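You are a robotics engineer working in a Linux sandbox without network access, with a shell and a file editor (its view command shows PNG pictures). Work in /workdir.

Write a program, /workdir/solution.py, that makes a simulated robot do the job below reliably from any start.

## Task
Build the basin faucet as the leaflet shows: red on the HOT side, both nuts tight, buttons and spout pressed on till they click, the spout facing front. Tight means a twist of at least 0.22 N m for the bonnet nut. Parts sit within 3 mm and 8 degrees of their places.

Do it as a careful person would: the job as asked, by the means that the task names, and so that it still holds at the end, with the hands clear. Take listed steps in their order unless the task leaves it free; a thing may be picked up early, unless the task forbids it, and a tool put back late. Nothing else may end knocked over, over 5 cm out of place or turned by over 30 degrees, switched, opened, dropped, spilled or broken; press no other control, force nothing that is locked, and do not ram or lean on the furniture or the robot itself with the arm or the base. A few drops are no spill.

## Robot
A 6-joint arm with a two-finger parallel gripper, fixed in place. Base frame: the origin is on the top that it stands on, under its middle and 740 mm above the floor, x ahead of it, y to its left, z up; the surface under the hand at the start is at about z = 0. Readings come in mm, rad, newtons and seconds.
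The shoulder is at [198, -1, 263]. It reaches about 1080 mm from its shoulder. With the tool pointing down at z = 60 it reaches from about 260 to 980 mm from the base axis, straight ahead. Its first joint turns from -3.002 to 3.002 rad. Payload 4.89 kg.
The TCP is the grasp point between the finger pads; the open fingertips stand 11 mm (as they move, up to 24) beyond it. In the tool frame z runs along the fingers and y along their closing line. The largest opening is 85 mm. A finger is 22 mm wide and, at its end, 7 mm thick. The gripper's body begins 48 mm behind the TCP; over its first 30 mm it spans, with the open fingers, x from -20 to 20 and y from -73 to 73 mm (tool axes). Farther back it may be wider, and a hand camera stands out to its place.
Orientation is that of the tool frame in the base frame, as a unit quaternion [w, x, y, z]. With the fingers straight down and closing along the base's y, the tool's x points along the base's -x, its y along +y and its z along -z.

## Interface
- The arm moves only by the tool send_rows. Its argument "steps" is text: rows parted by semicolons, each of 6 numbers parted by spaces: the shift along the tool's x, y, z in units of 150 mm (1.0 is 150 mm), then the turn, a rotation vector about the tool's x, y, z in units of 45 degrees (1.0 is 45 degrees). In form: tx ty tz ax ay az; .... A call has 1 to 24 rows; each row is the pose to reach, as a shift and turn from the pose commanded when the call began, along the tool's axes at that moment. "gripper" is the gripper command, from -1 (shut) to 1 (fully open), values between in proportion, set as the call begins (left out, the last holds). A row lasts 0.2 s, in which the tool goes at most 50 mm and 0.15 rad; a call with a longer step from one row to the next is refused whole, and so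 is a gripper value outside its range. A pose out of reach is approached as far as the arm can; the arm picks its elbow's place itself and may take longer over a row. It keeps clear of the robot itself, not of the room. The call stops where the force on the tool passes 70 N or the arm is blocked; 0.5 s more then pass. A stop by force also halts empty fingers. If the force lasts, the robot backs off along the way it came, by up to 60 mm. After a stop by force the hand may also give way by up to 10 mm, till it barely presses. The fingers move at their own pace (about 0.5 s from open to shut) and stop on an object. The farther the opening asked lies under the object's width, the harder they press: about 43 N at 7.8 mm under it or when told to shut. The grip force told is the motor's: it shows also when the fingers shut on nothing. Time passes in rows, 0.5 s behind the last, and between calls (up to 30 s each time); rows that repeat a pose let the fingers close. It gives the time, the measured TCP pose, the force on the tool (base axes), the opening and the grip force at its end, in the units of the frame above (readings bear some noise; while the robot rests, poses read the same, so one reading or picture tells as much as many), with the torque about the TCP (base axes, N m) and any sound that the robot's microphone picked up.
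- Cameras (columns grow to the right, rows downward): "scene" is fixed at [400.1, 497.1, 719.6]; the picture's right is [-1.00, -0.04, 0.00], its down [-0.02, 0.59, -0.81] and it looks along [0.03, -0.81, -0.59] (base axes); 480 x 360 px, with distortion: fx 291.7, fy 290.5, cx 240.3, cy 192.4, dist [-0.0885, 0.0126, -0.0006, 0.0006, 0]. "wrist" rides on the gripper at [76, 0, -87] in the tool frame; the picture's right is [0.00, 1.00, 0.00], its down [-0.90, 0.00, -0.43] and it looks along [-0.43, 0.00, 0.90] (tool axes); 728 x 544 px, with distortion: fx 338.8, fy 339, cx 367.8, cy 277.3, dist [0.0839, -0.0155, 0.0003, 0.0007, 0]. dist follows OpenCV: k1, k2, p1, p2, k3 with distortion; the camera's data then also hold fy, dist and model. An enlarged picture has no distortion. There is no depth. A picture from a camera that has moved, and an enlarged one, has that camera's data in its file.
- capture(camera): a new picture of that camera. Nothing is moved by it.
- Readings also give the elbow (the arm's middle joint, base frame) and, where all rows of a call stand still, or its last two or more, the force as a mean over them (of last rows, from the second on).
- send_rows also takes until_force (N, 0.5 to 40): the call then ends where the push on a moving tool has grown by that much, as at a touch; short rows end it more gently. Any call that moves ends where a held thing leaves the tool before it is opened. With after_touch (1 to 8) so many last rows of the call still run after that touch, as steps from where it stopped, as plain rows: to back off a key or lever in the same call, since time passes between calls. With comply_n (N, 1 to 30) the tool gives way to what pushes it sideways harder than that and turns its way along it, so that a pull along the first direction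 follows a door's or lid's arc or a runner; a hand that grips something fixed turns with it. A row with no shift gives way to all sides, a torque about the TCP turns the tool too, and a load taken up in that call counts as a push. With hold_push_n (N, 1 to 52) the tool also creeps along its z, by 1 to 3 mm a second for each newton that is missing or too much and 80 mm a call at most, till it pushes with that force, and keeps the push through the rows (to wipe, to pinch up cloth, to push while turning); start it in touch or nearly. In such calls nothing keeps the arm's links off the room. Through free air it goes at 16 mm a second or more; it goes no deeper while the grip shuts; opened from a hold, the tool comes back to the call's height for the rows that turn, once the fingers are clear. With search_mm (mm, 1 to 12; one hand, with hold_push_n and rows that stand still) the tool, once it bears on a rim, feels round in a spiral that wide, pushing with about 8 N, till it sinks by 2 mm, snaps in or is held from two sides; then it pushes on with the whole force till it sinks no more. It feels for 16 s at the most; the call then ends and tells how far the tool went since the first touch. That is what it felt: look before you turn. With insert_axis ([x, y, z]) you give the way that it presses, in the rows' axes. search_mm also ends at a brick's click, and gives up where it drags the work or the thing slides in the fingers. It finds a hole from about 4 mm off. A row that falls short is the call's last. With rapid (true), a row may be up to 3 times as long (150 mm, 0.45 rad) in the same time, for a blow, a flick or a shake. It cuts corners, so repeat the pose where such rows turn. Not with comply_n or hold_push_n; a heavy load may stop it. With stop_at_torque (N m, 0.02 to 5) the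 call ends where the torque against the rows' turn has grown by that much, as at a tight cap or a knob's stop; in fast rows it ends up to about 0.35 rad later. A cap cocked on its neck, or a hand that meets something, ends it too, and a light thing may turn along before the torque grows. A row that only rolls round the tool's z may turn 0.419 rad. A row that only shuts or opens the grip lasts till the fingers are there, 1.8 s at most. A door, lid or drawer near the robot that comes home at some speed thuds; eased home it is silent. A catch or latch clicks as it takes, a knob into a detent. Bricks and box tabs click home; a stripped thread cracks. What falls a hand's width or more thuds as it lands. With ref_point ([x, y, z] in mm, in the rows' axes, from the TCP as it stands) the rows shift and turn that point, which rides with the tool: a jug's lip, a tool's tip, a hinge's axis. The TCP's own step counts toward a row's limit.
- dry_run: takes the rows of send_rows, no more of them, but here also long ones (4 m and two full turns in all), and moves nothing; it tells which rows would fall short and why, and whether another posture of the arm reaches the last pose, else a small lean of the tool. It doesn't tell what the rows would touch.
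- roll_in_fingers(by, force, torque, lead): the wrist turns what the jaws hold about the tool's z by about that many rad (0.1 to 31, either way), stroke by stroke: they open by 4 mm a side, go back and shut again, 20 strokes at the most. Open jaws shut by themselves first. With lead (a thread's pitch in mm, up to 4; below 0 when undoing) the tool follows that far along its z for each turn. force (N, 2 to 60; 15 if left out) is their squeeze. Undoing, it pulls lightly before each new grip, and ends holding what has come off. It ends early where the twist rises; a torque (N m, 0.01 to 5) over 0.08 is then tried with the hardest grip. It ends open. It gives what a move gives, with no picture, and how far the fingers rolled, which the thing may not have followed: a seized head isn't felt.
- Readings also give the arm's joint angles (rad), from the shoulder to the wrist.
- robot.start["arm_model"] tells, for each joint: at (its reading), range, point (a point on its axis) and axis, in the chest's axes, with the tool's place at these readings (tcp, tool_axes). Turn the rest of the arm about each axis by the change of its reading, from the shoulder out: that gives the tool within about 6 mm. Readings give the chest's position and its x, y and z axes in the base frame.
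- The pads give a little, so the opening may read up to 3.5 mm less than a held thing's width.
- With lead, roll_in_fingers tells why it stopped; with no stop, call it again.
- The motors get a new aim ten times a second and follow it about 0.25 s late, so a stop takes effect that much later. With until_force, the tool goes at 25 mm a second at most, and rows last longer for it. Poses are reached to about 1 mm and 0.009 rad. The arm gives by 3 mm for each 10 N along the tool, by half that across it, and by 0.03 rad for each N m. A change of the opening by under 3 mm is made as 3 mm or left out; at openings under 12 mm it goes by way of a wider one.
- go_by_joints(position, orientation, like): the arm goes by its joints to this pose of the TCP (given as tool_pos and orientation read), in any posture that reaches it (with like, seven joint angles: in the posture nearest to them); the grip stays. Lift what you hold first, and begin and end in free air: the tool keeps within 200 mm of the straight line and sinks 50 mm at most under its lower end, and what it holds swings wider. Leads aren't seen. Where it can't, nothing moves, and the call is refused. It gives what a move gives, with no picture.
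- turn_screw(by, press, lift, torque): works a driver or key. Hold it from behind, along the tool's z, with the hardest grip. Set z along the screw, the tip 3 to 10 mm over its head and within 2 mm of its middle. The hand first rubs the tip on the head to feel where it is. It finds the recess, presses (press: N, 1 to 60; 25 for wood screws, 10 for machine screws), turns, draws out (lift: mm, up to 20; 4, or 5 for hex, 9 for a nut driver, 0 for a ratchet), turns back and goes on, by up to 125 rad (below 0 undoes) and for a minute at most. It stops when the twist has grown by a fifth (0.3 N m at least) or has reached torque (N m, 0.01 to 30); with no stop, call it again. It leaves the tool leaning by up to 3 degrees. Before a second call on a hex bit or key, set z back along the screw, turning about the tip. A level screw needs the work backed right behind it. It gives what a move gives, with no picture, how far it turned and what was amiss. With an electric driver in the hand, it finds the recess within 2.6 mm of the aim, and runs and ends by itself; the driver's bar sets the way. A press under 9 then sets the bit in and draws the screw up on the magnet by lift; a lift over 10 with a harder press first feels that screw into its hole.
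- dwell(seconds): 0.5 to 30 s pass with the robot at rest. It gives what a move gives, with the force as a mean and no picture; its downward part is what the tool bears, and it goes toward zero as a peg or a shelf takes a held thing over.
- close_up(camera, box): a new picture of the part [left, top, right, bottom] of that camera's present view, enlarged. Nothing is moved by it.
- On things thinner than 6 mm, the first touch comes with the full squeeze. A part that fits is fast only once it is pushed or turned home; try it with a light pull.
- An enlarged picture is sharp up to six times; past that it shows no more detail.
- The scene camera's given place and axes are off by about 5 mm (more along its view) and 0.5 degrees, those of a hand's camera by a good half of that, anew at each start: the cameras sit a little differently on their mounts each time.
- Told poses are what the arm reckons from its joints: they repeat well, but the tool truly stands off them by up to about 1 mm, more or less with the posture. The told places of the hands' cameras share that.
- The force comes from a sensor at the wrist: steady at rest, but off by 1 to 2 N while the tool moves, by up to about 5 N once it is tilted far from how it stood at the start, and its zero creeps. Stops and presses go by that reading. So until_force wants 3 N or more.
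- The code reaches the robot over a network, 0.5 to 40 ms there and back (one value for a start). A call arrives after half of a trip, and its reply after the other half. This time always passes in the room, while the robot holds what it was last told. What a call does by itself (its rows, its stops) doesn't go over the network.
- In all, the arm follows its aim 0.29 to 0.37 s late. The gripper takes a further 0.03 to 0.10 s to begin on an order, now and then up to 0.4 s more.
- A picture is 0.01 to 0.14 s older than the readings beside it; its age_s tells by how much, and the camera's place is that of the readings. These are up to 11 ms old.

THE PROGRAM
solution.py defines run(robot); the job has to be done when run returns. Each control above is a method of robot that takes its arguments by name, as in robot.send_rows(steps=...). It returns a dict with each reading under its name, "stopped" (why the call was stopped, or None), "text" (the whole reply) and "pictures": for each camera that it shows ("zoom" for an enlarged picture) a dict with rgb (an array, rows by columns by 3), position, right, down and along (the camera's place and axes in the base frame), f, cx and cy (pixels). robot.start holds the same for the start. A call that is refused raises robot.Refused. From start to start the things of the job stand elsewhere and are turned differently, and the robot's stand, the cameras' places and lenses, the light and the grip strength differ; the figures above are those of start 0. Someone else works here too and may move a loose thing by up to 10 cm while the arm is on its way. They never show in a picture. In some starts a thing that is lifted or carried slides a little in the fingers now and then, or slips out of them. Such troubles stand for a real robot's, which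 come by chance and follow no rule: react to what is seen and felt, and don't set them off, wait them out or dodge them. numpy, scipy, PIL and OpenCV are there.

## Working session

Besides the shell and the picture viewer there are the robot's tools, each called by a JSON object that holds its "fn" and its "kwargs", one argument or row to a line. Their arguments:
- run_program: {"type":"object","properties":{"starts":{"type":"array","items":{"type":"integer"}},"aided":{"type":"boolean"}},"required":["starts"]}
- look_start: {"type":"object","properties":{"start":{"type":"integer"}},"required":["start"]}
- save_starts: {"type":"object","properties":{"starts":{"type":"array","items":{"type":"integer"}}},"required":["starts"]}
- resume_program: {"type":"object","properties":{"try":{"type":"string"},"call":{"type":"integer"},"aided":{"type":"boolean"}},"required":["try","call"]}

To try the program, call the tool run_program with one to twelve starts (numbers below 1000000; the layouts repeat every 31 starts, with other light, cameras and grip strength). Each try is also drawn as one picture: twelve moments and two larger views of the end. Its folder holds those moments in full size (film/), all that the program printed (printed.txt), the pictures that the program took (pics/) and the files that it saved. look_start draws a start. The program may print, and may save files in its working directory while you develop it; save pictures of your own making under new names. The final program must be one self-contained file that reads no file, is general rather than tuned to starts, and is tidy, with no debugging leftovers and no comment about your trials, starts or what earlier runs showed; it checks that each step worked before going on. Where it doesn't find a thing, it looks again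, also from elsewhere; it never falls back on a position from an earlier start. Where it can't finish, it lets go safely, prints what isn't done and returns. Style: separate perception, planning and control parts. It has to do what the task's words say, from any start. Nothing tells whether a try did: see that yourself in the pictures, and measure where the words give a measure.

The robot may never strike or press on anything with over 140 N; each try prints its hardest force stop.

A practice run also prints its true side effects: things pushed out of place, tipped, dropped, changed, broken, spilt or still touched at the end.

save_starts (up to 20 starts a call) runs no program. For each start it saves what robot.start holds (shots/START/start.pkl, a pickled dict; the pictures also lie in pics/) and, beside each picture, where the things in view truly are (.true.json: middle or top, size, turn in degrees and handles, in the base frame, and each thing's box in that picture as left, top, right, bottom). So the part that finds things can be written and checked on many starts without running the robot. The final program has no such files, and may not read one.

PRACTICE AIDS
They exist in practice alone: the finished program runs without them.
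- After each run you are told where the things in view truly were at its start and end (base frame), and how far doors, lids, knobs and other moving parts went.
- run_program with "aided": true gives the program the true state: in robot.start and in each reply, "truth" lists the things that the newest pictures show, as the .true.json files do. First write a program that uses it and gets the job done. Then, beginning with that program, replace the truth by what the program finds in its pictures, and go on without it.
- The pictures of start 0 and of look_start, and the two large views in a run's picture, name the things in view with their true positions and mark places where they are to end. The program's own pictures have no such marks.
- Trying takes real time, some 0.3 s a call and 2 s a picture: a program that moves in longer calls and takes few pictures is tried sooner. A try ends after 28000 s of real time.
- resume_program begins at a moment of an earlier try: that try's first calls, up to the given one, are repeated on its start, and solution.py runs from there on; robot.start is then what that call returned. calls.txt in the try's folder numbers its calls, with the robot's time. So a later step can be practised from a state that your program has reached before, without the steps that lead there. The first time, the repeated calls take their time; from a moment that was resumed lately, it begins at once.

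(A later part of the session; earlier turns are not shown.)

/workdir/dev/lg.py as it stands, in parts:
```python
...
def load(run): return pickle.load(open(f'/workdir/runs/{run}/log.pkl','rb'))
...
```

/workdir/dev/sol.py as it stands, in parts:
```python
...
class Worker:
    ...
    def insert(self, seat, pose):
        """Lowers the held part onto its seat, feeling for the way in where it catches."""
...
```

```bash
cd /workdir && cat src/25_fit.py src/30_overhead.py src/40_parts.py
```

```text
# =====================================================================================================================
# Perception: fitting models to pictures
# =====================================================================================================================

FINE_SCALE = 6.0


def drawn_outline(view, shape, pose):
    """The outline points that show, in the shape's frame, with their pixels and the outline's normals there."""
    points, tangents = shape.outline(carry(inverse(pose), view.eye))
    pixels = view.project(carry(pose, points))
    along = unit(view.project(carry(pose, points + 0.1 * tangents)) - pixels)
    return points, pixels, along[:, ::-1] * [1, -1]


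def patches(image, pixels, reach):
    """The squares of an image round these pixels."""
    size = 2 * reach + 1
    squares = np.lib.stride_tricks.sliding_window_view(np.pad(image, size), (size, size))
    columns, rows = (np.clip(pixels.round().astype(int) + size - reach, 0, np.array(squares.shape[1::-1]) - 1)).T
    return squares[rows, columns]


def halo(window, shape, pose):
    """Pixels of a band just outside the shape's silhouette."""
    scale = window.scale_at(carry(pose, shape.middle))
    outside = np.ones(window.clear.shape, np.uint8)
    columns, rows = np.clip(window.project(carry(pose, shape.skin[0])).round().astype(int), 0, np.array(outside.shape[::-1]) - 1).T
    outside[rows, columns] = 0
    distance = cv2.distanceTransform(outside, cv2.DIST_L2, 3) / scale
    pixels = np.argwhere((distance > 2.5) & (distance < 5))[:, ::-1]
    return pixels[::max(1, len(pixels) // 120)]


def likeness(window, shape, pose, reach, on_table):
    """How well edges and colours match the shape, for each shift of its image by up to so many pixels."""
    _, pixels, normals = drawn_outline(window, shape, pose)
    directions = np.round(np.arctan2(normals[:, 1], normals[:, 0]) / np.pi * DIRECTIONS).astype(int) % DIRECTIONS
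    edges = sum(patches(window.edges[k], pixels[directions == k], reach).sum(0) for k in set(directions))
    edges = edges / np.maximum(patches(window.clear, pixels, reach).sum(0), 0.6 * len(normals))
    points, areas, materials = shape.face(carry(inverse(pose), window.eye))
    pixels, colours, weight = window.project(carry(pose, points)), 1.0, 1e-6
    for material in set(materials) - {"any"}:
        chosen = materials == material
        right, seen = (np.tensordot(areas[chosen], patches(image, pixels[chosen], reach), 1)
                       for image in (window.materials[material] * window.clear, window.clear))
        share = np.sqrt(areas[chosen].sum())
        colours, weight = colours * ((right + 0.5) / (seen + 1.0)) ** (share / 50), weight + share / 50
    scores = edges * colours ** (1 / weight)
    if on_table:
        strange = (1 - window.materials["table"]) * window.clear
        scores *= (1 - patches(strange, halo(window, shape, pose), reach).mean(0)) ** 1.5
    return scores


def slide(window, shape, pose, reach, on_table=False):
    """Shifts a pose by up to so many mm across the line of sight to where it fits best, and returns the score and
    that pose, at its former height."""
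    middle = carry(pose, shape.middle)
    span = max(1, round(reach * window.scale_at(middle)))
    scores = likeness(window, shape, pose, span, on_table)
    row, column = np.unravel_index(scores.argmax(), scores.shape)
    spot = window.on_level(window.project(middle) + [column - span, row - span], middle[2])[0]
    return float(scores.max()), shifted(pose, spot - middle)


@dataclass
class Matches:
    """Outline points of a shape and the edges found for them in one view."""
    view: View
    points: np.ndarray
    pixels: np.ndarray
    normals: np.ndarray
    weights: np.ndarray
    scale: float

    def misses(self, pose, camera=None):
        return ((self.view.project(carry(pose, self.points), camera) - self.pixels) * self.normals).sum(1) / self.scale


def match_edges(view, shape, pose, reach):
    points, pixels, normals = drawn_outline(view, shape, pose)
    scale = view.scale_at(carry(pose, shape.middle))
    shown = view.shows(carry(pose, points)) if len(points) else np.zeros(0, bool)
    points, pixels, normals = points[shown], pixels[shown], normals[shown]
    if not len(points):
        return Matches(view, points, pixels, normals, np.zeros(0), scale)
    span = max(2.0, reach * scale)
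    steps = np.arange(-round(2 * span) - 2, round(2 * span) + 3) / 2
    across = pixels[:, None] + steps[:, None] * normals[:, None]
    colours = sum(sample(view.smooth, across + side * normals[:, None, ::-1] * [1, -1]) for side in (-1.5, 0, 1.5)) / 3
    change = colours[:, 2:] - colours[:, :-2]
    slope = np.linalg.norm(change - 0.3 * change.mean(2, keepdims=True), axis=2) / (colours.mean((1, 2))[:, None] + 25)
    before, here, after = slope[:, :-2], slope[:, 1:-1], slope[:, 2:]
    merit = np.sqrt(here) * np.exp(-0.7 * (steps[2:-2] / span) ** 2) * (here >= before) * (here > after)
    best = np.arange(len(points)), merit.argmax(1)
    offset = steps[2:-2][best[1]] + np.clip(
        0.25 * (after[best] - before[best]) / (2 * here[best] - before[best] - after[best] + 1e-9), -0.25, 0.25)
    weights = ramp(here[best], 0.008, 0.04) * (merit[best] > 0)
    return Matches(view, points, pixels + offset[:, None] * normals, normals, weights, scale)


def robust_fit(misses, weights, spreads, tolerance):
    """Gauss-Newton from zero for parameters that are expected within these spreads; outliers lose their weight."""
    scaled, nudges = np.zeros(len(spreads)), 1e-4 * np.eye(len(spreads))
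    miss = misses(scaled)
    slopes = np.column_stack([(misses(nudge * spreads) - miss) / 1e-4 for nudge in nudges])
    for _ in range(6):
        trust = weights / (1 + (miss / tolerance) ** 2) ** 2 / (3 * tolerance) ** 2
        scaled -= np.linalg.solve(slopes.T @ (trust[:, None] * slopes) + np.eye(len(spreads)),
                                  slopes.T @ (trust * miss) + scaled)
        miss = misses(scaled * spreads)
    return scaled * spreads


def refine(views, shape, pose, spreads, reach=1.5, pivot=None):
    """Fits a pose to the edges. It may shift and turn about the pivot's axes, each by about its spread. Returns
    the share of the outline that was found, and the pose."""
    pivot = rigid(carry(pose, shape.middle)) if pivot is None else pivot
    spreads = np.array(spreads, float)
    for step in (reach, reach, reach / 2, min(reach / 3, 0.5), 0.35):
        matches = [match_edges(view, shape, pose, step) for view in views]
        weights = np.concatenate([found.weights for found in matches])
        if weights.sum() < 5:
            return 0.0, pose
        local = inverse(pivot) @ pose

        def moved(change):
            return pivot @ rigid(change[:3], change[3:]) @ local

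        def misses(change):
            return np.concatenate([found.misses(moved(change)) for found in matches])

        change = robust_fit(misses, weights, spreads, 0.4 * step)
        pose = moved(change)
    close = max(0.25, 0.7 / min(found.scale for found in matches))
    return float((weights * (np.abs(misses(change)) < close)).mean()), pose


def adjust_camera(views, body):
    """Fits the body's pose together with a correction of the hand camera's mounting to views from several sides."""
    mount = np.eye(4)
    singles = []
    for view in views:
        middle = carry(body, BODY.middle)
        rough = max((slide(view.window(middle, 110, 1.3), BODY, body @ rigid(turn=angle * Z), 16)
                     for angle in np.radians([-4, -2, 0, 2, 4])), key=lambda found: found[0])[1]
        singles.append(refine([view], BODY, rough, (3, 3, 5, 0.01, 0.01, 0.03), 2.0)[1])
    spreads = np.array([4, 4, 4, 0.01, 0.01, 0.01, 10, 10, 0.5, 0.002, 0.002, 0.05])
    for reach, tolerance in ((0.6, 5.0), (0.6, 0.4), (0.5, 0.25)):
        matches = [match_edges(view, BODY, single, reach) for view, single in zip(views, singles)]

        def misses(change):
            pose = body @ rigid(change[6:9], change[9:])
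            return np.concatenate([found.misses(pose, found.view.pose @ mount @ rigid(change[:3], change[3:6]))
                                   for found in matches])

        change = robust_fit(misses, np.concatenate([found.weights for found in matches]), spreads, tolerance)
        error = float(np.median(np.abs(misses(change))))
        mount, body = mount @ rigid(change[:3], change[3:6]), body @ rigid(change[6:9], change[9:])
    return error, mount, body


def reading_offset(tools, views):
    """The level shift that brings the tool's readings in line with the camera's, from views at several rolls."""
    terms = np.vstack([np.column_stack([tool[:3, :3], X, Y]) for tool in tools])
    arms = np.concatenate([view.eye - tool[:3, 3] for tool, view in zip(tools, views)])
    return np.r_[np.linalg.lstsq(terms, arms, rcond=None)[0][3:], 0]


# =====================================================================================================================
# Perception: finding the large things by their colours
# =====================================================================================================================

# Each pattern lists places on or round a thing and the material to be seen there; "-" asks for anything else.
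BODY_PATTERN = (
    ("wood", np.vstack([lattice(np.arange(-95, 96, 19), [-45, 38, 45], [28]), lattice([-97, -89, 89, 97], [-30, 0, 30], [28])])),
    ("-wood", lattice([-73, -28, -16, 16, 28], [-18, -8, 8, 18], [PLATE_TOP])),
    ("-table", lattice(np.arange(-72, 73, 24), [-16, 0, 16], [PLATE_TOP])),
    ("table", np.vstack([lattice(np.arange(-90, 91, 30), [-72, 72], [10]), lattice([-128, 128], [-45, -28, 28, 45], [10])])),
)
BOSS_PATTERN = (("brass", np.array([x * X + 11.5 * level(a) + (BOSS_TOP - 2) * Z
                                    for x in BOSS_X.values() for a in np.arange(10) * np.pi / 5])),)
RACK_PATTERN = (
    ("wood", lattice(np.arange(-99, 100, 11), [-21, 21], [RACK_TOP])),
    ("wood", lattice([-99, -52, 0, 52, 99], [-12, 0, 12], [RACK_TOP])),
    ("-wood", lattice(np.arange(-90, 91, 15), [-41, 41], [10])),
    ("-wood", lattice([-118, 118], [-18, 0, 18], [10])),
)
LEAFLET_HALF, LEAFLET_HEIGHT, LEAFLET_LEAN, LEAFLET_DEPTH = 210.0, 265.0, 128.0, 193.0


def on_leaflet(xs, shares):
    """Points of the leaflet's face; its frame lies in the middle of the foot of that face, with y to the back."""
    return np.array([(x, share * LEAFLET_LEAN, share * LEAFLET_HEIGHT) for x in xs for share in shares])


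LEAFLET_PATTERN = (
    ("white", on_leaflet(np.arange(-200, 201, 20), [0.03, 0.08])),
    ("table", lattice(np.arange(-200, 201, 20), [-9, -20], [0])),
    ("white", on_leaflet([-203, -195], [0.03, 0.08, 0.14])),
    ("white", on_leaflet([195, 203], [0.03, 0.08, 0.14])),
    ("table", on_leaflet([-232, -220], [0.0, 0.03, 0.06])),
    ("table", on_leaflet([220, 232], [0.0, 0.03, 0.06])),
)


class Overhead:
    """Several views merged into maps of the materials on level planes."""

    def __init__(self, views, middle, radius, cell):
        self.views, self.cell = views, cell
        self.axis = np.arange(-radius, radius + 1, cell)
        self.cells = lattice(middle[0] + self.axis, middle[1] + self.axis, [0]).reshape(len(self.axis), -1, 3)
        self.layers = {}

    def layer(self, material, height):
        if material.startswith("-"):
            return 1 - self.layer(material[1:], height)
        if (material, height) not in self.layers:
            total, weight = 0.02 * 0.4, 0.02
            for view in self.views:
                points = self.cells + height * Z
                pixels = view.project(points)
                trust = sample(view.clear, pixels, cv2.BORDER_CONSTANT) * unit(view.eye - points)[..., 2] ** 4
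                total, weight = total + trust * sample(view.materials[material], pixels), weight + trust
            self.layers[material, height] = (total / weight).astype(np.float32)
        return self.layers[material, height]

    def find(self, pattern, headings, allowed, count=1):
        """The best places of a pattern among the allowed cells, as pairs of score and pose."""
        places = np.argwhere(allowed)
        if not len(places):
            return []
        scores = np.ones((len(headings), len(places)), np.float32)
        for row, angle in zip(scores, headings):
            for material, points in pattern:
                steps = (carry(rigid(turn=angle * Z), points)[:, :2] / self.cell).round().astype(int)
                seen = 0
                for step, height in zip(steps, points[:, 2]):
                    i, j = np.clip(places + step, 0, len(self.axis) - 1).T
                    seen = seen + self.layer(material, round(height))[i, j]
                row *= seen / len(points)
        found, best = [], scores.max(0)
        while len(found) < count and best.max() > 0:
            place = best.argmax()
            found.append((best[place] ** (1 / len(pattern)),
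                          rigid(self.cells[tuple(places[place])], headings[scores[:, place].argmax()] * Z)))
            best[np.linalg.norm(places - places[place], axis=1) * self.cell < 120] = 0
        return found

    def near(self, material, height, radius, share):
        """The cells round which at least this share is of the material."""
        size = int(2 * radius / self.cell) | 1
        return cv2.blur(self.layer(material, height), (size, size)) > share


def body_guesses(views):
    """Where the faucet's body may stand, judged from afar; the likeliest first."""
    overhead = Overhead(views, (0, 0), 1100, 8)
    distance = np.linalg.norm(overhead.cells, axis=-1)
    allowed = overhead.near("table", 10, 170, 0.25) & (distance > 250) & (distance < 1000)
    return [pose for _, pose in overhead.find(BODY_PATTERN, np.radians(np.arange(0, 180, 10)), allowed, 4)]


def find_body(view, near):
    """The body's rough pose from a view above it, with the red word on the HOT side; None if it isn't there."""
    overhead = Overhead([view], near, 400, 3)
    found = overhead.find(BODY_PATTERN + BOSS_PATTERN, np.radians(np.arange(0, 180, 3)),
                          overhead.near("wood", 28, 55, 0.2) & (overhead.layer("table", 50) < 0.5))
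    if not found or found[0][0] < 0.6:
        return None

    def lettering(pose):
        hot, cold = (view.project(carry(pose, lattice(x + np.arange(-22, 23, 2), [-43, -39, -35], [28]))[None])
                     for x in BOSS_X.values())
        hot, cold = sample(view.colour, hot).mean((0, 1)), sample(view.colour, cold).mean((0, 1))
        return hot[0] - cold[0] + cold[1] - hot[1]

    return max((found[0][1] @ rigid(turn=angle * Z) for angle in (0, np.pi)), key=lettering)




def find_leaflet(views, body):
    overhead = Overhead(views, carry(body, 250 * Y), 600, 6)
    behind = carry(inverse(body), overhead.cells)[..., 1] > 60
    allowed = behind & overhead.near("table", 0, 15, 0.25) & overhead.near("white", 0, 15, 0.15)
    found = overhead.find(LEAFLET_PATTERN, heading(body[:3, 0]) + np.radians(np.arange(-30, 31, 2)), allowed)
    return found[0][1] if found and found[0][0] > 0.6 else None


def find_rack(views, middle, radius, body):
    overhead = Overhead(views, middle, radius, 3)
    off_body = (np.abs(carry(inverse(body), overhead.cells))[..., :2] > (125, 70)).any(-1)
    found = overhead.find(RACK_PATTERN, np.radians(np.arange(0, 180, 3)), off_body & overhead.near("wood", RACK_TOP, 18, 0.6))
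    if not found or found[0][0] < 0.7:
        return None
    fits = [refine(views, RACK, found[0][1] @ rigid((0, aside, 0), angle * Z), (4, 4, 0.01, 1e-4, 1e-4, 0.05), 4.0)
            for angle in (0, np.pi) for aside in (-5, 0, 5)]
    return max(fits, key=lambda fit: fit[0])[1]


# =====================================================================================================================
# Perception: finding the parts
# =====================================================================================================================

SIGNATURES = {"red cartridge": ("red",), "blue cartridge": ("blue",), "red button": ("red",), "blue button": ("blue",),
              "nut": ("brass",), "cover": ("white",), "handle": ("white",), "seal": ("rubber",)}
SURE_SCORE, LEAST_SCORE = 0.6, 0.35


@dataclass(eq=False)
class Part:
    kind: str
    pose: np.ndarray
    score: float = 1.0

    @property
    def shape(self):
        return SHAPES[self.kind]

    @property
    def middle(self):
        return carry(self.pose, self.shape.middle)

    @property
    def hull(self):
        return carry(self.pose, self.shape.hull)

    @property
    def lean(self):
        return angle_between(self.pose[:3, 2], Z)


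@cache
def resting_poses(kind, upright):
    """The poses in which a part can rest at the origin of a level surface: standing, or else in any other way."""
    turns = np.radians(np.arange(0, 90, 10)) if kind == "handle" else [0.0]
    if upright:
        return [rigid(turn=angle * Z) for angle in turns]
    poses = []
    for lean in np.radians(TOPPLED_LEANS[kind]):
        pose = rigid(turn=lean * Y)
        pose = shifted(pose, -carry(pose, SHAPES[kind].skin[0])[:, 2].min() * Z)
        poses += [rigid(turn=angle * Z) @ pose for angle in (np.radians(np.arange(0, 360, 15)) if lean < 3 else turns)]
    return poses


def spots_of(view, material):
    """Pixels in the middle of small patches of a material."""
    patch = cv2.GaussianBlur(view.materials[material] * (1 - view.materials["table"]) * view.clear, (0, 0), 1.0)
    mask = cv2.morphologyEx((patch > 0.35).astype(np.uint8), cv2.MORPH_CLOSE, np.ones((5, 5), np.uint8))
    count, labels, stats, middles = cv2.connectedComponentsWithStats(mask)
    spots = []
    for label in range(1, count):
        scale = view.scale_at(view.on_level(middles[label], 10)[0])
        if stats[label, cv2.CC_STAT_AREA] > max(12, 30 * scale ** 2) and stats[label, 2:4].max() < 140 * scale:
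            pixels = np.argwhere(labels == label)[:, ::-1].astype(np.float32)
            pieces = int(np.ceil(stats[label, 2:4].max() / (70 * scale)))
            spots += list(cv2.kmeans(pixels, pieces, None, (cv2.TERM_CRITERIA_MAX_ITER, 10, 0), 1, cv2.KMEANS_PP_CENTERS)[2])
    return spots


def best_part(view, pixel, kinds, floor=0.0, reach=16.0):
    """The part that explains the picture best round this pixel."""
    point = view.on_level(pixel, floor + 15)[0]
    window = view.window(point, 62 + reach, np.clip(1.4 * view.scale_at(point), 1.2, 2.0))
    found = []
    for upright in (True, False):
        for kind in kinds:
            shape, rough = SHAPES[kind], []
            for pose in resting_poses(kind, upright):
                middle = carry(pose, shape.middle)
                start = shifted(pose, view.on_level(pixel, floor + middle[2])[0] - middle)
                rough.append(slide(window, shape, start, reach, floor == 0))
            for _, pose in sorted(rough, key=lambda fit: -fit[0])[:2]:
                pose = refine([window], shape, pose, (2, 2, 0.01, 1e-4, 1e-4, 0.1), 2.5)[1]
                score = slide(window, shape, pose, 0.5, floor == 0)[0]
                found.append(Part(kind, pose, score if upright else 0.9 * score))
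        if max(part.score for part in found) > SURE_SCORE:
            break
    return max(found, key=lambda part: part.score)


def distinct(parts):
    """Drops the parts that would lie inside a likelier one."""
    kept = []
    for part in sorted(parts, key=lambda part: -part.score):
        if all(np.linalg.norm((part.middle - other.middle)[:2]) > 17 for other in kept):
            kept.append(part)
    return kept


def parts_in(view, inside):
    """The small parts on the table that a view shows at places which pass this test."""
    found = []
    for material in ("red", "blue", "white", "brass", "rubber"):
        kinds = [kind for kind, signature in SIGNATURES.items() if material in signature]
        for pixel in spots_of(view, material):
            if inside(view.on_level(pixel, 10)[0]) and not any(covers(view, part, pixel) for part in found):
                part = best_part(view, pixel, kinds)
                if part.score > LEAST_SCORE:
                    found.append(part)
    return distinct(found)


def covers(view, part, pixel):
    hull = cv2.convexHull(view.project(carry(part.pose, part.shape.skin[0][::5])).astype(np.float32))
    return part.score > 0.45 and cv2.pointPolygonTest(hull, tuple(map(float, pixel)), True) > -2


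def has_gone(view, part):
    """Whether the view shows bare table where the part was."""
    points = carry(part.pose, part.shape.face(carry(inverse(part.pose), view.eye))[0])
    points = points[view.shows(points)]
    return len(points) > 60 and sample(view.materials["table"], view.project(points[None])).mean() > 0.75


def part_on_rack(views, kind, rack):
    """The spout or the rod at its place on the rack, turned and leaning as the views show it."""
    shape, pose = SHAPES[kind], rack @ rigid(RACKED[kind])
    views = [view for view in views if view.shows(carry(pose, shape.hull)).mean() > 0.3]
    if kind == "spout":
        windows = [view.window(carry(pose, 90 * Z), 130, 1.2) for view in views]
        pose = max((pose @ rigid(turn=angle * Z) @ rigid(turn=0.04 * Y) for angle in np.radians(np.arange(0, 360, 6))),
                   key=lambda pose: sum(slide(window, shape, pose, 3)[0] for window in windows))
    score = 0.0
    for reach in (5, 2) if views else ():
        score, pose = refine(views, shape, pose, (2, 2, 0.3, 0.05, 0.05, 0.1 if kind == "spout" else 1e-4), reach, pose)
    return Part(kind, pose, score)


def spin_spread(part):
    """How freely a fit may turn a part about the vertical; a round one that stands shows no such turn."""
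    return 0.1 if part.kind in ("handle", "spout") or 0.5 < part.lean < 2.6 else 1e-4


def pinpoint(view, part):
    """The part as a close view shows it, shifted on its level from where it is expected."""
    rough = slide(view.window(part.middle, part.shape.radius + 12, 2.5), part.shape, part.pose, 5)[1]
    score, pose = refine([view], part.shape, rough, (2, 2, 0.01, 1e-4, 1e-4, spin_spread(part) / 3))
    return Part(part.kind, pose, score)


def fit_freely(views, part):
    """The part as close views from several sides show it, however it leans."""
    fits = []
    for reaches in ((2,), (5, 2), (9, 5, 2)):
        pose = part.pose
        for reach in reaches:
            score, pose = refine(views, part.shape, pose, (3, 3, 2, 0.08, 0.08, spin_spread(part)), reach)
        fits.append(Part(part.kind, pose, score))
    return max(fits, key=lambda fit: fit.score)


def fit_in_hand(view, part, tool):
    """A held part as a close view shows it, if it has only settled between the pads."""
    spreads = (1.5, 0.7, 0.05, 0.003, 0.02 if part.shape.radius > 33 else 0.004, spin_spread(part) / 10)
    fits = [refine([view], part.shape, shifted(part.pose, aside * tool[:3, 0]), spreads, 1.2, tool @ rigid(15 * Z))
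            for aside in (0, -1.5, 1.5)]
    score, pose = max(fits, key=lambda fit: fit[0])
    return Part(part.kind, pose, score)


def fit_slipped(view, part, tool):
    """A held part as a close view shows it, if it may have slid down or swung between the pads."""
    pads = tool @ rigid(15 * Z)
    window = view.window(part.middle, part.shape.radius + 20, 3.0)
    rough = [slide(window, part.shape, shifted(pads @ rigid(turn=swing * Y) @ inverse(pads) @ part.pose, -sink * Z), 3)
             for sink in (0, 2, 4, 7, 10, 14) for swing in (0, 0.1, -0.1, 0.22, -0.22, 0.36, -0.36)]
    fits = [refine([view], part.shape, pose, (1.0, 0.7, 1.5, 0.005, 0.06, spin_spread(part) / 10), 1.5, pads)
            for _, pose in sorted(rough, key=lambda fit: -fit[0])[:4]]
    score, pose = max(fits, key=lambda fit: fit[0])
    return Part(part.kind, pose, score)


def part_on_axis(view, kind, poses, most_rise):
    """A part that stands at one of these poses, or up to so far above it."""
    shape = SHAPES[kind]
    window = view.window(carry(poses[0], shape.middle + most_rise / 2 * Z), shape.radius + most_rise / 2 + 6, 3.0)
    rough = [slide(window, shape, shifted(pose, rise * Z), 1) for pose in poses for rise in np.arange(0, most_rise + 1, 2)]
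    likelihood, pose = max(rough, key=lambda fit: fit[0])
    part = Part(kind, pose)
    lean = 0.03 if kind in RACKED else 0.005
    score, pose = refine([view], shape, pose, (0.15, 0.15, 2, lean, lean, spin_spread(part)), 1.5, pose)
    return Part(kind, pose, np.sqrt(likelihood * score))
```

```bash
cd /workdir && cat dev/mk.sh dev/dbg.py dev/tr.sh dev/p1.py dev/lg.py dev/t5.py dev/plan_test.py dev/scan2.py
```

```text
#!/bin/bash
# usage: mk.sh [extra file]  -> builds lib (dev/sol.py) and solution.py
cd /workdir; cat src/[0-8]*.py > dev/sol.py; [ -f src/90_run.py ] && cat src/90_run.py >> dev/sol.py
cp dev/sol.py solution.py
for f in "$@"; do cat $f >> solution.py; done
python3 -c "import ast;ast.parse(open('/workdir/solution.py').read())"


# ---------------- development trace ----------------
import pickle as _pk, time as _time, traceback as _tb
np.set_printoptions(suppress=True, linewidth=220, precision=2)
_LOG=[]; _F=open('trace.txt','w'); _S={'t':0,'n':0,'w':None,'truth':[]}
def _p(*a): print(f"[{_S['n']} {_S['t']:.0f}s]",*a,file=_F,flush=True)
def _b(p):
    w=_S['w']
    return (carry(inverse(w.bench.body),p) if w and w.bench else np.array(p)).round(1)
def _d(x):
    if isinstance(x,Part): return f"{x.kind}@{_b(x.pose[:3,3])} lean{np.degrees(x.lean):.1f} q{x.score:.2f}"
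    if isinstance(x,Grasp): return f"Grasp(c{x.cost:.1f} o{x.opening:.0f} w{x.width} fit{int(x.can_fit)} tilt{np.degrees(np.pi-x.load.lean):.0f} {x.load.pose[:3,3]})"
    if isinstance(x,Placing): return f"Placing(c{x.cost:.1f} o{x.opening:.0f} seat{int(x.on_seat)} {_b(x.pose[:3,3])})"
    if isinstance(x,Seat): return x.name
    if isinstance(x,(list,tuple)): return '['+', '.join(map(_d,x[:3]))+']'
    if isinstance(x,(float,np.floating)): return f"{x:.2f}"
    if isinstance(x,np.ndarray): return str(x.round(2)) if x.size<7 else ''
    return '' if isinstance(x,(View,Worker,Planner,Bench,Shape)) else str(x)
def _wrap(owner,name,args=True,keep=False):
    f=owner[name] if isinstance(owner,dict) else getattr(owner,name)
    def g(*a,**k):
        t=_time.process_time(); r=f(*a,**k); t=_time.process_time()-t
        _p(name,' '.join(s for s in map(_d,a) if s) if args else '','->',_d(r),f'({t:.1f}s)' if t>1.5 else '')
        return r
    if isinstance(owner,dict): owner[name]=g
    else: setattr(owner,name,g)
for _n in ('pinpoint','fit_freely','fit_in_hand','fit_slipped','part_on_axis','part_on_rack','reading_offset'): _wrap(globals(),_n,False)
_wrap(Planner,'grasps'); _wrap(Planner,'wrench_arc'); _wrap(Worker,'bring'); _wrap(Worker,'measure_load'); _wrap(Worker,'pull_tight'); _wrap(Worker,'search'); _wrap(Worker,'build_in'); _wrap(Worker,'inspect'); _wrap(Arm,'pinch'); _wrap(Worker,'push_seal_down')
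_up=Bench.update
def _update(self,view,middle,radius):
    _up(self,view,middle,radius); _p('bench',', '.join(f"{p.kind[:7]}{_b(p.middle)[:2].round().astype(int)}{p.score:.2f}"+(f" L{np.degrees(p.lean):.0f}" if p.lean>0.1 else '') for p in self.loose if np.linalg.norm((p.middle-middle)[:2])<radius))
Bench.update=_update
_ac=adjust_camera
def adjust_camera(v,b):
    r=_ac(v,b); _p('calib',round(r[0],3),r[1][:3,3],turn_of(r[1])*1000,r[2][:3,3],turn_of(r[2])*1000); return r
_si=Setback.__init__
def _sinit(self,*a): _si(self,*a); _p('SETBACK',*a)
Setback.__init__=_sinit
_wi=Worker.__init__
def _winit(self,r): _S['w']=self; _wi(self,r)
Worker.__init__=_winit
class _Robot:
    def __init__(s,r): s.r=r; s.start=r.start; s.Refused=r.Refused
    def __getattr__(s,name):
        f=getattr(s.r,name)
        def g(**k):
            r=f(**k); _S['n']+=1; _S['t']=r.get('time',_S['t']); w=_S['w']
            if r.get('truth'): _S['truth']=r['truth']
            if name in('capture','close_up'):
                pic=r['pictures']['wrist' if name=='capture' else 'zoom']
                _LOG.append(dict(n=_S['n'],pic={k:v for k,v in pic.items() if k!='rgb'},jpg=cv2.imencode('.png',pic['rgb'])[1],tool=w.arm.pose,opening=w.arm.opening,mount=w.camera.mount,table=w.camera.table_colour,truth=r.get('truth'),load=w.grasp and (w.grasp.load.kind,w.grasp.load.pose),
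                    bench=w.bench and dict(body=w.bench.body,rack=w.bench.rack,leaflet=w.bench.leaflet,loose=[(p.kind,p.pose,p.score) for p in w.bench.loose],fitted=[(p.kind,p.pose) for p in w.bench.fitted])))
                if w.bench and r.get('truth'):
                    near=[t for t in r['truth'] if np.hypot(*(np.array(t['centre'])-w.arm.pose[:3,3])[:2])<25]
                    if near: _p('   truth',[(t['name'][-6:],tuple(_b(t['centre'])[:2].tolist()),t['foot_top_z'][0],t['tilt'],t['yaw']) for t in near[-3:]])
                    odd=[t for t in r['truth'] if name=='capture' and t['tilt']>5 and t['name']!='leaflet']
                    if odd: _p('   odd',[(t['name'][-6:],tuple(_b(t['centre'])[:2].tolist()),t['foot_top_z'],t['tilt'],t['yaw']) for t in odd])
            elif name=='dry_run':
                if r.get('would fall short'): _p('  dry',r['would fall short'][-140:])
            else:
                o={a:b for a,b in k.items() if a not in('steps','insert_axis')}
                extra=[l for l in r['text'].split('\n') if l.split(':')[0] not in ('time','tool_pos','orientation','wrist_force','moment','width','gripper_force','joint angles','elbow','chest position','chest axes','mean force',"joints allow a turn about the tool's z of")]
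                extra=' | '.join(extra).replace("the force on the tool changed by as much as was asked; the commanded pose now lies on the row's line, as far along as the tool got",'touch')
                n=k.get('steps','').count(';')+1
                if extra or set(o)-{'gripper'} or n<=2:
                    _p('  ',name[:4],n,{a:round(b,2) for a,b in o.items()} or '',_b(np.array(r['tool_pos'])+w.arm.offset),'j6',r['joint angles'][6],'F',r['wrist_force'],'Mz',r['moment'][2],'w',r['width'],'g',r['gripper_force'],extra[:260])
            return r
        return g
_run=run
def run(robot):
    try: _run(_Robot(robot))
    except Exception: _p(_tb.format_exc()); print(_tb.format_exc()[-500:])
    finally: _pk.dump(_LOG,open('log.pkl','wb')); _F.close()
#!/bin/bash
# tr.sh run from to [pattern]
awk -v a=$2 -v b=$3 '{n=substr($1,2)+0; if(n>=a&&n<=b)print}' /workdir/runs/$1/trace.txt | grep -E "${4:-.}" | sed -e "s/the commanded pose is now the measured one//; s/the torque grew by the amount asked/TORQUE/; s/'until_force'/uf/; s/'gripper'/g/; s/   */ /g" | cut -c1-${W:-210}
import re
def sub(path,old,new,count=1):
    s=open(path).read()
    assert s.count(old)>=1,(path,old[:60])
    assert count!=1 or s.count(old)==1,('ambiguous',path,old[:60])
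    open(path,'w').write(s.replace(old,new))
def between(path,start,end,new):
    s=open(path).read(); i=s.index(start); j=s.index(end,i) if end else len(s)
    open(path,'w').write(s[:i]+new+s[j:])
from vis import *
def load(run): return pickle.load(open(f'/workdir/runs/{run}/log.pkl','rb'))
def view_of(e):
    p=dict(e['pic']); p['rgb']=cv2.imdecode(e['jpg'],1)
    v=View.of(p); v.pose=v.pose@e['mount']; v.learn_table_colour(e['table'])
    for box in hand_boxes(round(e['opening']))[:FINGER_BOXES]: v.cover(carry(e['tool'],box_corners(box)),0.5 if p.get('dist') is None else 2)
    return v
def bench_of(e):
    b=e['bench']; B=Bench(b['body']); B.rack=b['rack']; B.leaflet=b['leaflet']
    B.loose=[Part(*p) for p in b['loose']]; B.fitted=[Part(*p) for p in b['fitted']]; return B
def entry(L,n): return next(e for e in L if e['n']==n)
def calls(run,word):
    return [int(l.split()[0][1:]) for l in open(f'/workdir/runs/{run}/trace.txt') if word in l]
from lg import *
run=sys.argv[1]; L=load(run); ims=[]
for n in map(int,sys.argv[2:]):
    e=entry(L,n); v=view_of(e); items=[]
    if e['load']: items=[(SHAPES[e['load'][0]],e['tool']@e['load'][1])]
    ims.append(cv2.resize(label(draw(v,items),str(n)),None,fx=0.6,fy=0.6,interpolation=cv2.INTER_AREA))
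grid(ims,3)
import sys; sys.path.insert(0,'/workdir/dev')
from p import *
NAMES={'valve cartridge':'red cartridge','trim cover':'cover','cross handle':'handle','spout seal':'seal','bonnet nut':'nut','index button':'red button'}
for run in sys.argv[1:]:
    st,log=L(run); body=st['body']; kin=Kinematics(st['start0']); b=Bench(body); views=[]
    for t,r,p in log:
        if t!='survey': continue
        v=V(p,st); v.learn_table_colour(DEF); T=toolpose(r)
        for bx in hand_boxes(r['width'])[:10]: v.cover(carry(T,box_corners(bx)),2)
        views.append(v)
    t0=time.time(); b.leaflet=find_leaflet(views,body); b.update_rack(views,body[:3,3],560); print(run,'large',time.time()-t0)
    for v in views: b.update(v,v.eye,520)
    print(time.time()-t0,[(p.kind,round(p.score,2),round(np.degrees(p.lean))) for p in b.loose])
    for seat in LEAFLET_STEPS:
        part=b.candidates(seat.kind)[0]; t0=time.time()
        gs=Planner(b,kin,T,part).grasps(part,seat); t1=time.time(); b.forget(part)
        if gs:
            g=gs[0]; pl=Planner(b,kin,T).placing(g,seat,part.middle)
            tool=g.tool_for(part.pose); way=Planner(b,kin,T).space.route(shifted(tool,32*Z),g.tool_for(shifted(pl.pose,(seat.hover-seat.at[2] if pl.on_seat else 20)*Z)),g.width,g.load)
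            print(f"{seat.name:32s} {t1-t0:.1f}s {time.time()-t1:.1f}s cost {g.cost:.1f} tilt {np.degrees(np.pi-g.load.lean):.0f} open {g.opening} w {g.width} place {pl.cost:.1f} {pl.on_seat} {pl.opening} rows {len(way)} top {max(p[2,3] for p in way):.0f}")
        else: print(seat.name,'NONE',t1-t0)
        b.fitted.append(Part(seat.kind,seat.poses(body)[0]))

import pickle
def run(robot):
    arm=Arm(robot); kin=arm.kinematics; cam=np.array(robot.start['pictures']['scene']['position']); side=np.sign(cam[1])
    axis=kin.shoulder*[1,1,0]
    b0=-0.2*side
    arm.follow(paced([arm.aim,shifted(arm.aim,(330-arm.aim[2,3])*Z)],30,0.1))
    p0=kin.pose(axis+550*level(b0)+[0,0,330],-Z,0)
    arm.follow(kin.sweep(arm.aim,p0)); print('at',arm.pose[:3,3].round(),arm.stopped)
    out=[]
    for r in (260,300,350,420,500,600,700,800):
        for z in (25,150,260,360):
            ps=[kin.pose(axis+r*level(b0+side*np.radians(a))+[0,0,z],-Z,0) for a in np.arange(0,139,6)]
            rep=robot.dry_run(steps=arm.as_text(ps)) if r<600 else robot.dry_run(steps=arm.as_text(ps[:22]))
            out.append((r,z,ps,rep.get('would fall short'),rep['text']))
    pics=[]
    for r,z in ((650,330),(480,250)):
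        pos=axis+r*level(b0)+[0,0,z]
        target=np.array([30,side*300,430.]); d=unit(target-pos)
        d=unit(np.r_[d[:2],-0.25]); 
        tool=frame(-Z,d,pos)
        ok=arm.follow(paced([arm.aim,tool],30,0.1)); print(ok,arm.stopped)
        pics.append(robot.capture(camera='wrist')['pictures']['wrist'])
    pickle.dump(dict(out=out,pics=pics,start=robot.start),open('scan.pkl','wb'))
```

```bash
cd /workdir && cat > dev/t6.py <<'E'
import sys; sys.path.insert(0,'/workdir/dev')
from sol import *
import pickle,re
np.set_printoptions(suppress=True,linewidth=200,precision=1)
for s in (13,14,16):
    D=pickle.load(open(f'/workdir/runs/019_start{s}/scan.pkl','rb'))
    st=D['start']; print(s, st['pictures']['scene']['position'], st['tool_pos'])
    if s==13:
        print(st['arm_model']); print(st['chest position'])
        print(D['out'][0][4]); print(D['out'][9][4]); print(D['out'][21][4])
    for r,z,ps,w,t in D['out']:
        print(r,z,str(w)[:230])
E
python3 dev/t6.py | cut -c1-700 | head -120
```

```text
13 [ 220.8 -498.1  558.8] [481.5, -1.7, 337.6]
{'at': [-0.32707, -0.18745, 0.0, 2.01882, 1.83207, 1.57115, -0.32707], 'range': [[-2.96706, 2.96706], [-1.65806, 1.95477], [0.0, 0.0], [0.03491, 2.86234], [-1.15192, 4.76475], [-2.96706, 2.96706], [-3.05433, 3.05433]], 'point': [[60.0, 0.0, 0.0], [104.3, 130.7, 0.0], [104.3, 130.7, 0.0], [-12.8, 32.1, 417.6], [345.9, -89.6, 316.6], [386.7, 30.7, 316.6], [481.5, -1.5, 216.7]], 'axis': [[0.0, 0.0, 1.0], [0.3213, 0.947, 0.0], [0.0, 0.0, 0.0], [0.3213, 0.947, 0.0], [-0.3213, -0.947, 0.0], [-0.947, 0.3213, -0.0008], [0.0006, -0.0005, -1.0]], 'slides': [False, False, False, False, False, False, False], 'tcp': [481.6, -1.6, 74.6], 'tool_axes': [[-1.0, 0.0, -0.0006], [0.0, 1.0, -0.0005], [0.0006, -0
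[0.1, 0.1, 262.8]
would fall short: row 1, 2, 3, 4, 5, 6, 7, 8, 9, 10, 11, 12, 13, 14, 15, 16, 17, 18, 19, 20, 21, 22, 23, 24 (row 1: the arm would meet the robot's body; short by 29.0 mm and 0.017 rad; no clear posture reaches the last pose from here)
would fall short: row 18, 19, 20, 21, 22, 23, 24 (row 18: the arm would meet the robot's body; short by 38.0 mm and 0.105 rad; no clear posture reaches the last pose from here; it does with the tool turned by [-0.122, -0.506, 0.0] rad about the base axes)
would fall short: row 20, 21, 22 (row 20: the arm would meet the robot's body; short by 60.0 mm and 0.105 rad; no clear posture reaches the last pose from here)
260 25 row 1, 2, 3, 4, 5, 6, 7, 8, 9, 10, 11, 12, 13, 14, 15, 16, 17, 18, 19, 20, 21, 22, 23, 24 (row 1: the arm would meet the robot's body; short by 29.0 mm and 0.017 rad; no clear posture reaches the last pose from here)
260 150 row 21, 22, 23, 24 (row 21: the arm would meet the robot's body; short by 6.0 mm and 0.017 rad; no clear posture reaches the last pose from here)
260 260 row 21, 22, 23, 24 (row 21: the arm would meet the robot's body; short by 6.0 mm and 0.017 rad; no clear posture reaches the last pose from here)
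260 360 row 21, 22, 23, 24 (row 21: the arm would meet the robot's body; short by 7.0 mm and 0.035 rad; no clear posture reaches the last pose from here)
300 25 row 17, 18, 19, 20, 21, 22, 23, 24 (row 17: the arm would meet the robot's body; short by 12.0 mm and 0.035 rad; no clear posture reaches the last pose from here)
300 150 row 18, 19, 20, 21, 22, 23, 24 (row 18: the arm would meet the robot's body; short by 29.0 mm and 0.105 rad; no clear posture reaches the last pose from here; it does with the tool turned by [0.244, -0.471, 0.0] rad about the base
300 260 row 18, 19, 20, 21, 22, 23, 24 (row 18: the arm would meet the robot's body; short by 30.0 mm and 0.105 rad; no clear posture reaches the last pose from here; it does with the tool turned by [0.244, -0.471, 0.0] rad about the base
300 360 row 18, 19, 20, 21, 22, 23, 24 (row 18: the arm would meet the robot's body; short by 31.0 mm and 0.105 rad; no clear posture reaches the last pose from here; it does with the tool turned by [0.244, -0.471, 0.0] rad about the base
350 25 row 17, 18, 19, 20, 21, 22, 23, 24 (row 17: the arm would meet the robot's body; short by 6.0 mm and 0.017 rad; no clear posture reaches the last pose from here)
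350 150 row 18, 19, 20, 21, 22, 23, 24 (row 18: the arm would meet the robot's body; short by 38.0 mm and 0.105 rad; no clear posture reaches the last pose from here; it does with the tool turned by [-0.122, -0.506, 0.0] rad about the bas
350 260 row 18, 19, 20, 21, 22, 23, 24 (row 18: the arm would meet the robot's body; short by 34.0 mm and 0.105 rad; no clear posture reaches the last pose from here; it does with the tool turned by [-0.122, -0.506, 0.0] rad about the bas
350 360 row 18, 19, 20, 21, 22, 23, 24 (row 18: the arm would meet the robot's body; short by 32.0 mm and 0.087 rad; no clear posture reaches the last pose from here; it does with the tool turned by [-0.122, -0.506, 0.0] rad about the bas
420 25 row 18, 19, 20, 21, 22, 23, 24 (row 18: the arm would meet the robot's body; short by 5.0 mm and 0.017 rad; no clear posture reaches the last pose from here)
420 150 row 19, 20, 21, 22, 23, 24 (row 19: the arm would meet the robot's body; short by 41.0 mm and 0.105 rad; no clear posture reaches the last pose from here; it does with the tool turned by [-0.052, -0.262, 0.0] rad about the base ax
420 260 row 18, 19, 20, 21, 22, 23, 24 (row 18: the arm would meet the robot's body; short by 10.0 mm and 0.017 rad; no clear posture reaches the last pose from here; it does with the tool turned by [-0.052, -0.262, 0.0] rad about the bas
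420 360 row 18, 19, 20, 21, 22, 23, 24 (row 18: the arm would meet the robot's body; short by 15.0 mm and 0.035 rad; no clear posture reaches the last pose from here; it does with the tool turned by [-0.052, -0.262, 0.0] rad about the bas
500 25 row 19, 20, 21, 22, 23, 24 (row 19: the arm would meet the robot's body; short by 9.0 mm and 0.017 rad; no clear posture reaches the last pose from here)
500 150 row 20, 21, 22, 23, 24 (row 20: the arm would meet the robot's body; short by 35.0 mm and 0.07 rad; no clear posture reaches the last pose from here)
500 260 row 20, 21, 22, 23, 24 (row 20: the arm would meet the robot's body; short by 31.0 mm and 0.07 rad; no clear posture reaches the last pose from here; it does with the tool turned by [-0.419, -0.314, 0.0] rad about the base axes)
500 360 row 20, 21, 22, 23, 24 (row 20: the arm would meet the robot's body; short by 31.0 mm and 0.07 rad; no clear posture reaches the last pose from here; it does with the tool turned by [-0.262, 0.035, 0.0] rad about the base axes)
600 25 row 21, 22 (row 21: the arm would meet the robot's body; short by 59.0 mm and 0.105 rad; no clear posture reaches the last pose from here; it does with the tool turned by [0.314, 0.419, 0.0] rad about the base axes)
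600 150 row 20, 21, 22 (row 20: the arm would meet the robot's body; short by 60.0 mm and 0.105 rad; no clear posture reaches the last pose from here)
600 260 row 19, 20, 21, 22 (row 19: the arm would meet the robot's body; short by 5.0 mm and 0.017 rad; no clear posture reaches the last pose from here)
600 360 row 20, 21, 22 (row 20: the arm would meet the robot's body; short by 34.0 mm and 0.052 rad; no clear posture reaches the last pose from here)
700 25 None
700 150 row 21, 22 (row 21: the arm would meet the robot's body; short by 67.0 mm and 0.105 rad; no clear posture reaches the last pose from here; it does with the tool turned by [0.297, 0.419, 0.0] rad about the base axes)
700 260 row 20, 21, 22 (row 20: the arm would meet the robot's body; short by 23.0 mm and 0.035 rad; no clear posture reaches the last pose from here; it does with the tool turned by [0.524, 0.087, 0.0] rad about the base axes)
700 360 row 20, 21, 22 (row 20: the arm would meet the robot's body; short by 35.0 mm and 0.052 rad; no clear posture reaches the last pose from here)
800 25 None
800 150 None
800 260 row 22 (row 22: the arm would meet the robot's body; short by 58.0 mm and 0.07 rad; no clear posture reaches the last pose from here; it does with the tool turned by [0.14, 0.209, 0.0] rad about the base axes)
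800 360 row 22 (row 22: the arm would meet the robot's body; short by 68.0 mm and 0.087 rad; no clear posture reaches the last pose from here)
14 [ 399.8 -498.4  718.5] [456.6, -212.2, 304.6]
260 25 row 1, 2, 3, 4, 5, 6, 7, 8, 9, 10, 11, 12, 13, 14, 15, 16, 17, 18, 19, 20, 21, 22, 23, 24 (row 1: the arm would meet the robot's body; short by 31.0 mm and 0.017 rad; no clear posture reaches the last pose from here)
260 150 row 21, 22, 23, 24 (row 21: the arm would meet the robot's body; short by 6.0 mm and 0.017 rad; no clear posture reaches the last pose from here)
260 260 row 21, 22, 23, 24 (row 21: the arm would meet the robot's body; short by 6.0 mm and 0.017 rad; no clear posture reaches the last pose from here)
260 360 row 21, 22, 23, 24 (row 21: the arm would meet the robot's body; short by 6.0 mm and 0.017 rad; no clear posture reaches the last pose from here)
300 25 row 17, 18, 19, 20, 21, 22, 23, 24 (row 17: the arm would meet the robot's body; short by 13.0 mm and 0.052 rad; no clear posture reaches the last pose from here)
300 150 row 18, 19, 20, 21, 22, 23, 24 (row 18: the arm would meet the robot's body; short by 29.0 mm and 0.105 rad; no clear posture reaches the last pose from here; it does with the tool turned by [0.244, -0.471, 0.0] rad about the base
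300 260 row 18, 19, 20, 21, 22, 23, 24 (row 18: the arm would meet the robot's body; short by 31.0 mm and 0.105 rad; no clear posture reaches the last pose from here; it does with the tool turned by [0.244, -0.471, 0.0] rad about the base
300 360 row 18, 19, 20, 21, 22, 23, 24 (row 18: the arm would meet the robot's body; short by 31.0 mm and 0.105 rad; no clear posture reaches the last pose from here; it does with the tool turned by [0.244, -0.471, 0.0] rad about the base
350 25 row 17, 18, 19, 20, 21, 22, 23, 24 (row 17: the arm would meet the robot's body; short by 8.0 mm and 0.017 rad; no clear posture reaches the last pose from here)
350 150 row 17, 18, 19, 20, 21, 22, 23, 24 (row 17: the arm would meet the robot's body; short by 3.0 mm and 0.017 rad; no clear posture reaches the last pose from here; it does with the tool turned by [-0.122, -0.506, 0.0] rad about the 
350 260 row 18, 19, 20, 21, 22, 23, 24 (row 18: the arm would meet the robot's body; short by 33.0 mm and 0.105 rad; no clear posture reaches the last pose from here; it does with the tool turned by [-0.122, -0.506, 0.0] rad about the bas
350 360 row 18, 19, 20, 21, 22, 23, 24 (row 18: the arm would meet the robot's body; short by 33.0 mm and 0.105 rad; no clear posture reaches the last pose from here; it does with the tool turned by [-0.122, -0.506, 0.0] rad about the bas
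420 25 row 18, 19, 20, 21, 22, 23, 24 (row 18: the arm would meet the robot's body; short by 5.0 mm and 0.017 rad; no clear posture reaches the last pose from here)
420 150 row 19, 20, 21, 22, 23, 24 (row 19: the arm would meet the robot's body; short by 41.0 mm and 0.105 rad; no clear posture reaches the last pose from here; it does with the tool turned by [-0.052, -0.262, 0.0] rad about the base ax
420 260 row 18, 19, 20, 21, 22, 23, 24 (row 18: the arm would meet the robot's body; short by 10.0 mm and 0.017 rad; no clear posture reaches the last pose from here; it does with the tool turned by [-0.052, -0.262, 0.0] rad about the bas
420 360 row 18, 19, 20, 21, 22, 23, 24 (row 18: the arm would meet the robot's body; short by 14.0 mm and 0.035 rad; no clear posture reaches the last pose from here; it does with the tool turned by [-0.052, -0.262, 0.0] rad about the bas
500 25 row 19, 20, 21, 22, 23, 24 (row 19: the arm would meet the robot's body; short by 9.0 mm and 0.017 rad; no clear posture reaches the last pose from here)
500 150 row 20, 21, 22, 23, 24 (row 20: the arm would meet the robot's body; short by 36.0 mm and 0.07 rad; no clear posture reaches the last pose from here)
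500 260 row 20, 21, 22, 23, 24 (row 20: the arm would meet the robot's body; short by 31.0 mm and 0.07 rad; no clear posture reaches the last pose from here; it does with the tool turned by [-0.419, -0.314, 0.0] rad about the base axes)
500 360 row 20, 21, 22, 23, 24 (row 20: the arm would meet the robot's body; short by 31.0 mm and 0.07 rad; no clear posture reaches the last pose from here; it does with the tool turned by [-0.262, 0.035, 0.0] rad about the base axes)
600 25 row 21, 22 (row 21: the arm would meet the robot's body; short by 59.0 mm and 0.105 rad; no clear posture reaches the last pose from here; it does with the tool turned by [0.314, 0.419, 0.0] rad about the base axes)
600 150 row 20, 21, 22 (row 20: the arm would meet the robot's body; short by 60.0 mm and 0.105 rad; no clear posture reaches the last pose from here)
600 260 row 19, 20, 21, 22 (row 19: the arm would meet the robot's body; short by 5.0 mm and 0.017 rad; no clear posture reaches the last pose from here)
600 360 row 20, 21, 22 (row 20: the arm would meet the robot's body; short by 35.0 mm and 0.052 rad; no clear posture reaches the last pose from here)
700 25 None
700 150 row 21, 22 (row 21: the arm would meet the robot's body; short by 67.0 mm and 0.105 rad; no clear posture reaches the last pose from here; it does with the tool turned by [0.297, 0.419, 0.0] rad about the base axes)
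700 260 row 20, 21, 22 (row 20: the arm would meet the robot's body; short by 23.0 mm and 0.035 rad; no clear posture reaches the last pose from here; it does with the tool turned by [0.524, 0.087, 0.0] rad about the base axes)
700 360 row 20, 21, 22 (row 20: the arm would meet the robot's body; short by 34.0 mm and 0.052 rad; no clear posture reaches the last pose from here)
800 25 None
800 150 None
800 260 row 22 (row 22: the arm would meet the robot's body; short by 56.0 mm and 0.07 rad; no clear posture reaches the last pose from here; it does with the tool turned by [0.14, 0.209, 0.0] rad about the base axes)
800 360 row 22 (row 22: the arm would meet the robot's body; short by 67.0 mm and 0.087 rad; no clear posture reaches the last pose from here)
16 [ 51.9 501.4 559.1] [319.8, 474.5, 346.0]
260 25 row 1, 2, 3, 4, 5, 6, 7, 8, 9, 10, 11, 12, 13, 14, 15, 16, 17, 18, 19, 20, 21, 22, 23, 24 (row 1: the arm would meet the robot's body; short by 29.0 mm and 0.017 rad; no clear posture reaches the last pose from here; it does with 
260 150 row 14, 15, 16, 17, 18, 19, 20, 21, 22, 23, 24 (row 14: the arm would meet the robot's body; short by 11.0 mm and 0.052 rad; no clear posture reaches the last pose from here; it does with the tool turned by [-0.332, -0.401, 0.0] r
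260 260 row 13, 14, 15, 16, 17, 18, 19, 20, 21, 22, 23, 24 (row 13: the arm would meet the robot's body; short by 9.0 mm and 0.035 rad; no clear posture reaches the last pose from here; it does with the tool turned by [-0.017, 0.262, 0.0]
260 360 row 13, 14, 15, 16, 17, 18, 19, 20, 21, 22, 23, 24 (row 13: the arm would meet the robot's body; short by 11.0 mm and 0.052 rad; another posture of the arm reaches the last pose)
300 25 None
300 150 row 20, 21, 22, 23, 24 (row 20: the arm would meet the robot's body; short by 4.0 mm and 0.017 rad; no clear posture reaches the last pose from here; it does with the tool turned by [-0.262, -0.052, 0.0] rad about the base axes)
300 260 row 13, 14, 15, 16, 17, 18, 19, 20, 21, 22, 23, 24 (row 13: the arm would meet the robot's body; short by 17.0 mm and 0.052 rad; no clear posture reaches the last pose from here; it does with the tool turned by [0.157, 0.209, 0.0]
300 360 row 13, 14, 15, 16, 17, 18, 19, 20, 21, 22, 23, 24 (row 13: the arm would meet the robot's body; short by 24.0 mm and 0.087 rad; no clear posture reaches the last pose from here; it does with the tool turned by [-0.052, 0.262, 0.0
350 25 None
350 150 row 24 (row 24: the arm would meet the robot's body; short by 9.0 mm and 0.035 rad; no clear posture reaches the last pose from here; it does with the tool turned by [0.07, -0.262, 0.0] rad about the base axes)
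350 260 row 14, 15, 16, 17, 18, 19, 20, 21, 22, 23, 24 (row 14: the arm would meet the robot's body; short by 11.0 mm and 0.035 rad; no clear posture reaches the last pose from here; it does with the tool turned by [-0.262, -0.454, 0.0] r
350 360 row 13, 14, 15, 16, 17, 18, 19, 20, 21, 22, 23, 24 (row 13: the arm would meet the robot's body; short by 29.0 mm and 0.087 rad; no clear posture reaches the last pose from here; it does with the tool turned by [0.14, 0.227, 0.0] 
420 25 None
420 150 None
420 260 row 23, 24 (row 23: the arm would meet the robot's body; short by 27.0 mm and 0.07 rad; no clear posture reaches the last pose from here; it does with the tool turned by [-0.122, -0.227, 0.0] rad about the base axes)
420 360 row 20, 21, 22, 23, 24 (row 20: the arm would meet the robot's body; short by 7.0 mm and 0.017 rad; no clear posture reaches the last pose from here; it does with the tool turned by [0.122, 0.227, 0.0] rad about the base axes)
500 25 None
500 150 None
500 260 None
500 360 None
600 25 None
600 150 None
600 260 None
600 360 None
700 25 None
700 150 None
700 260 None
700 360 None
800 25 None
800 150 None
800 260 None
800 360 None
```

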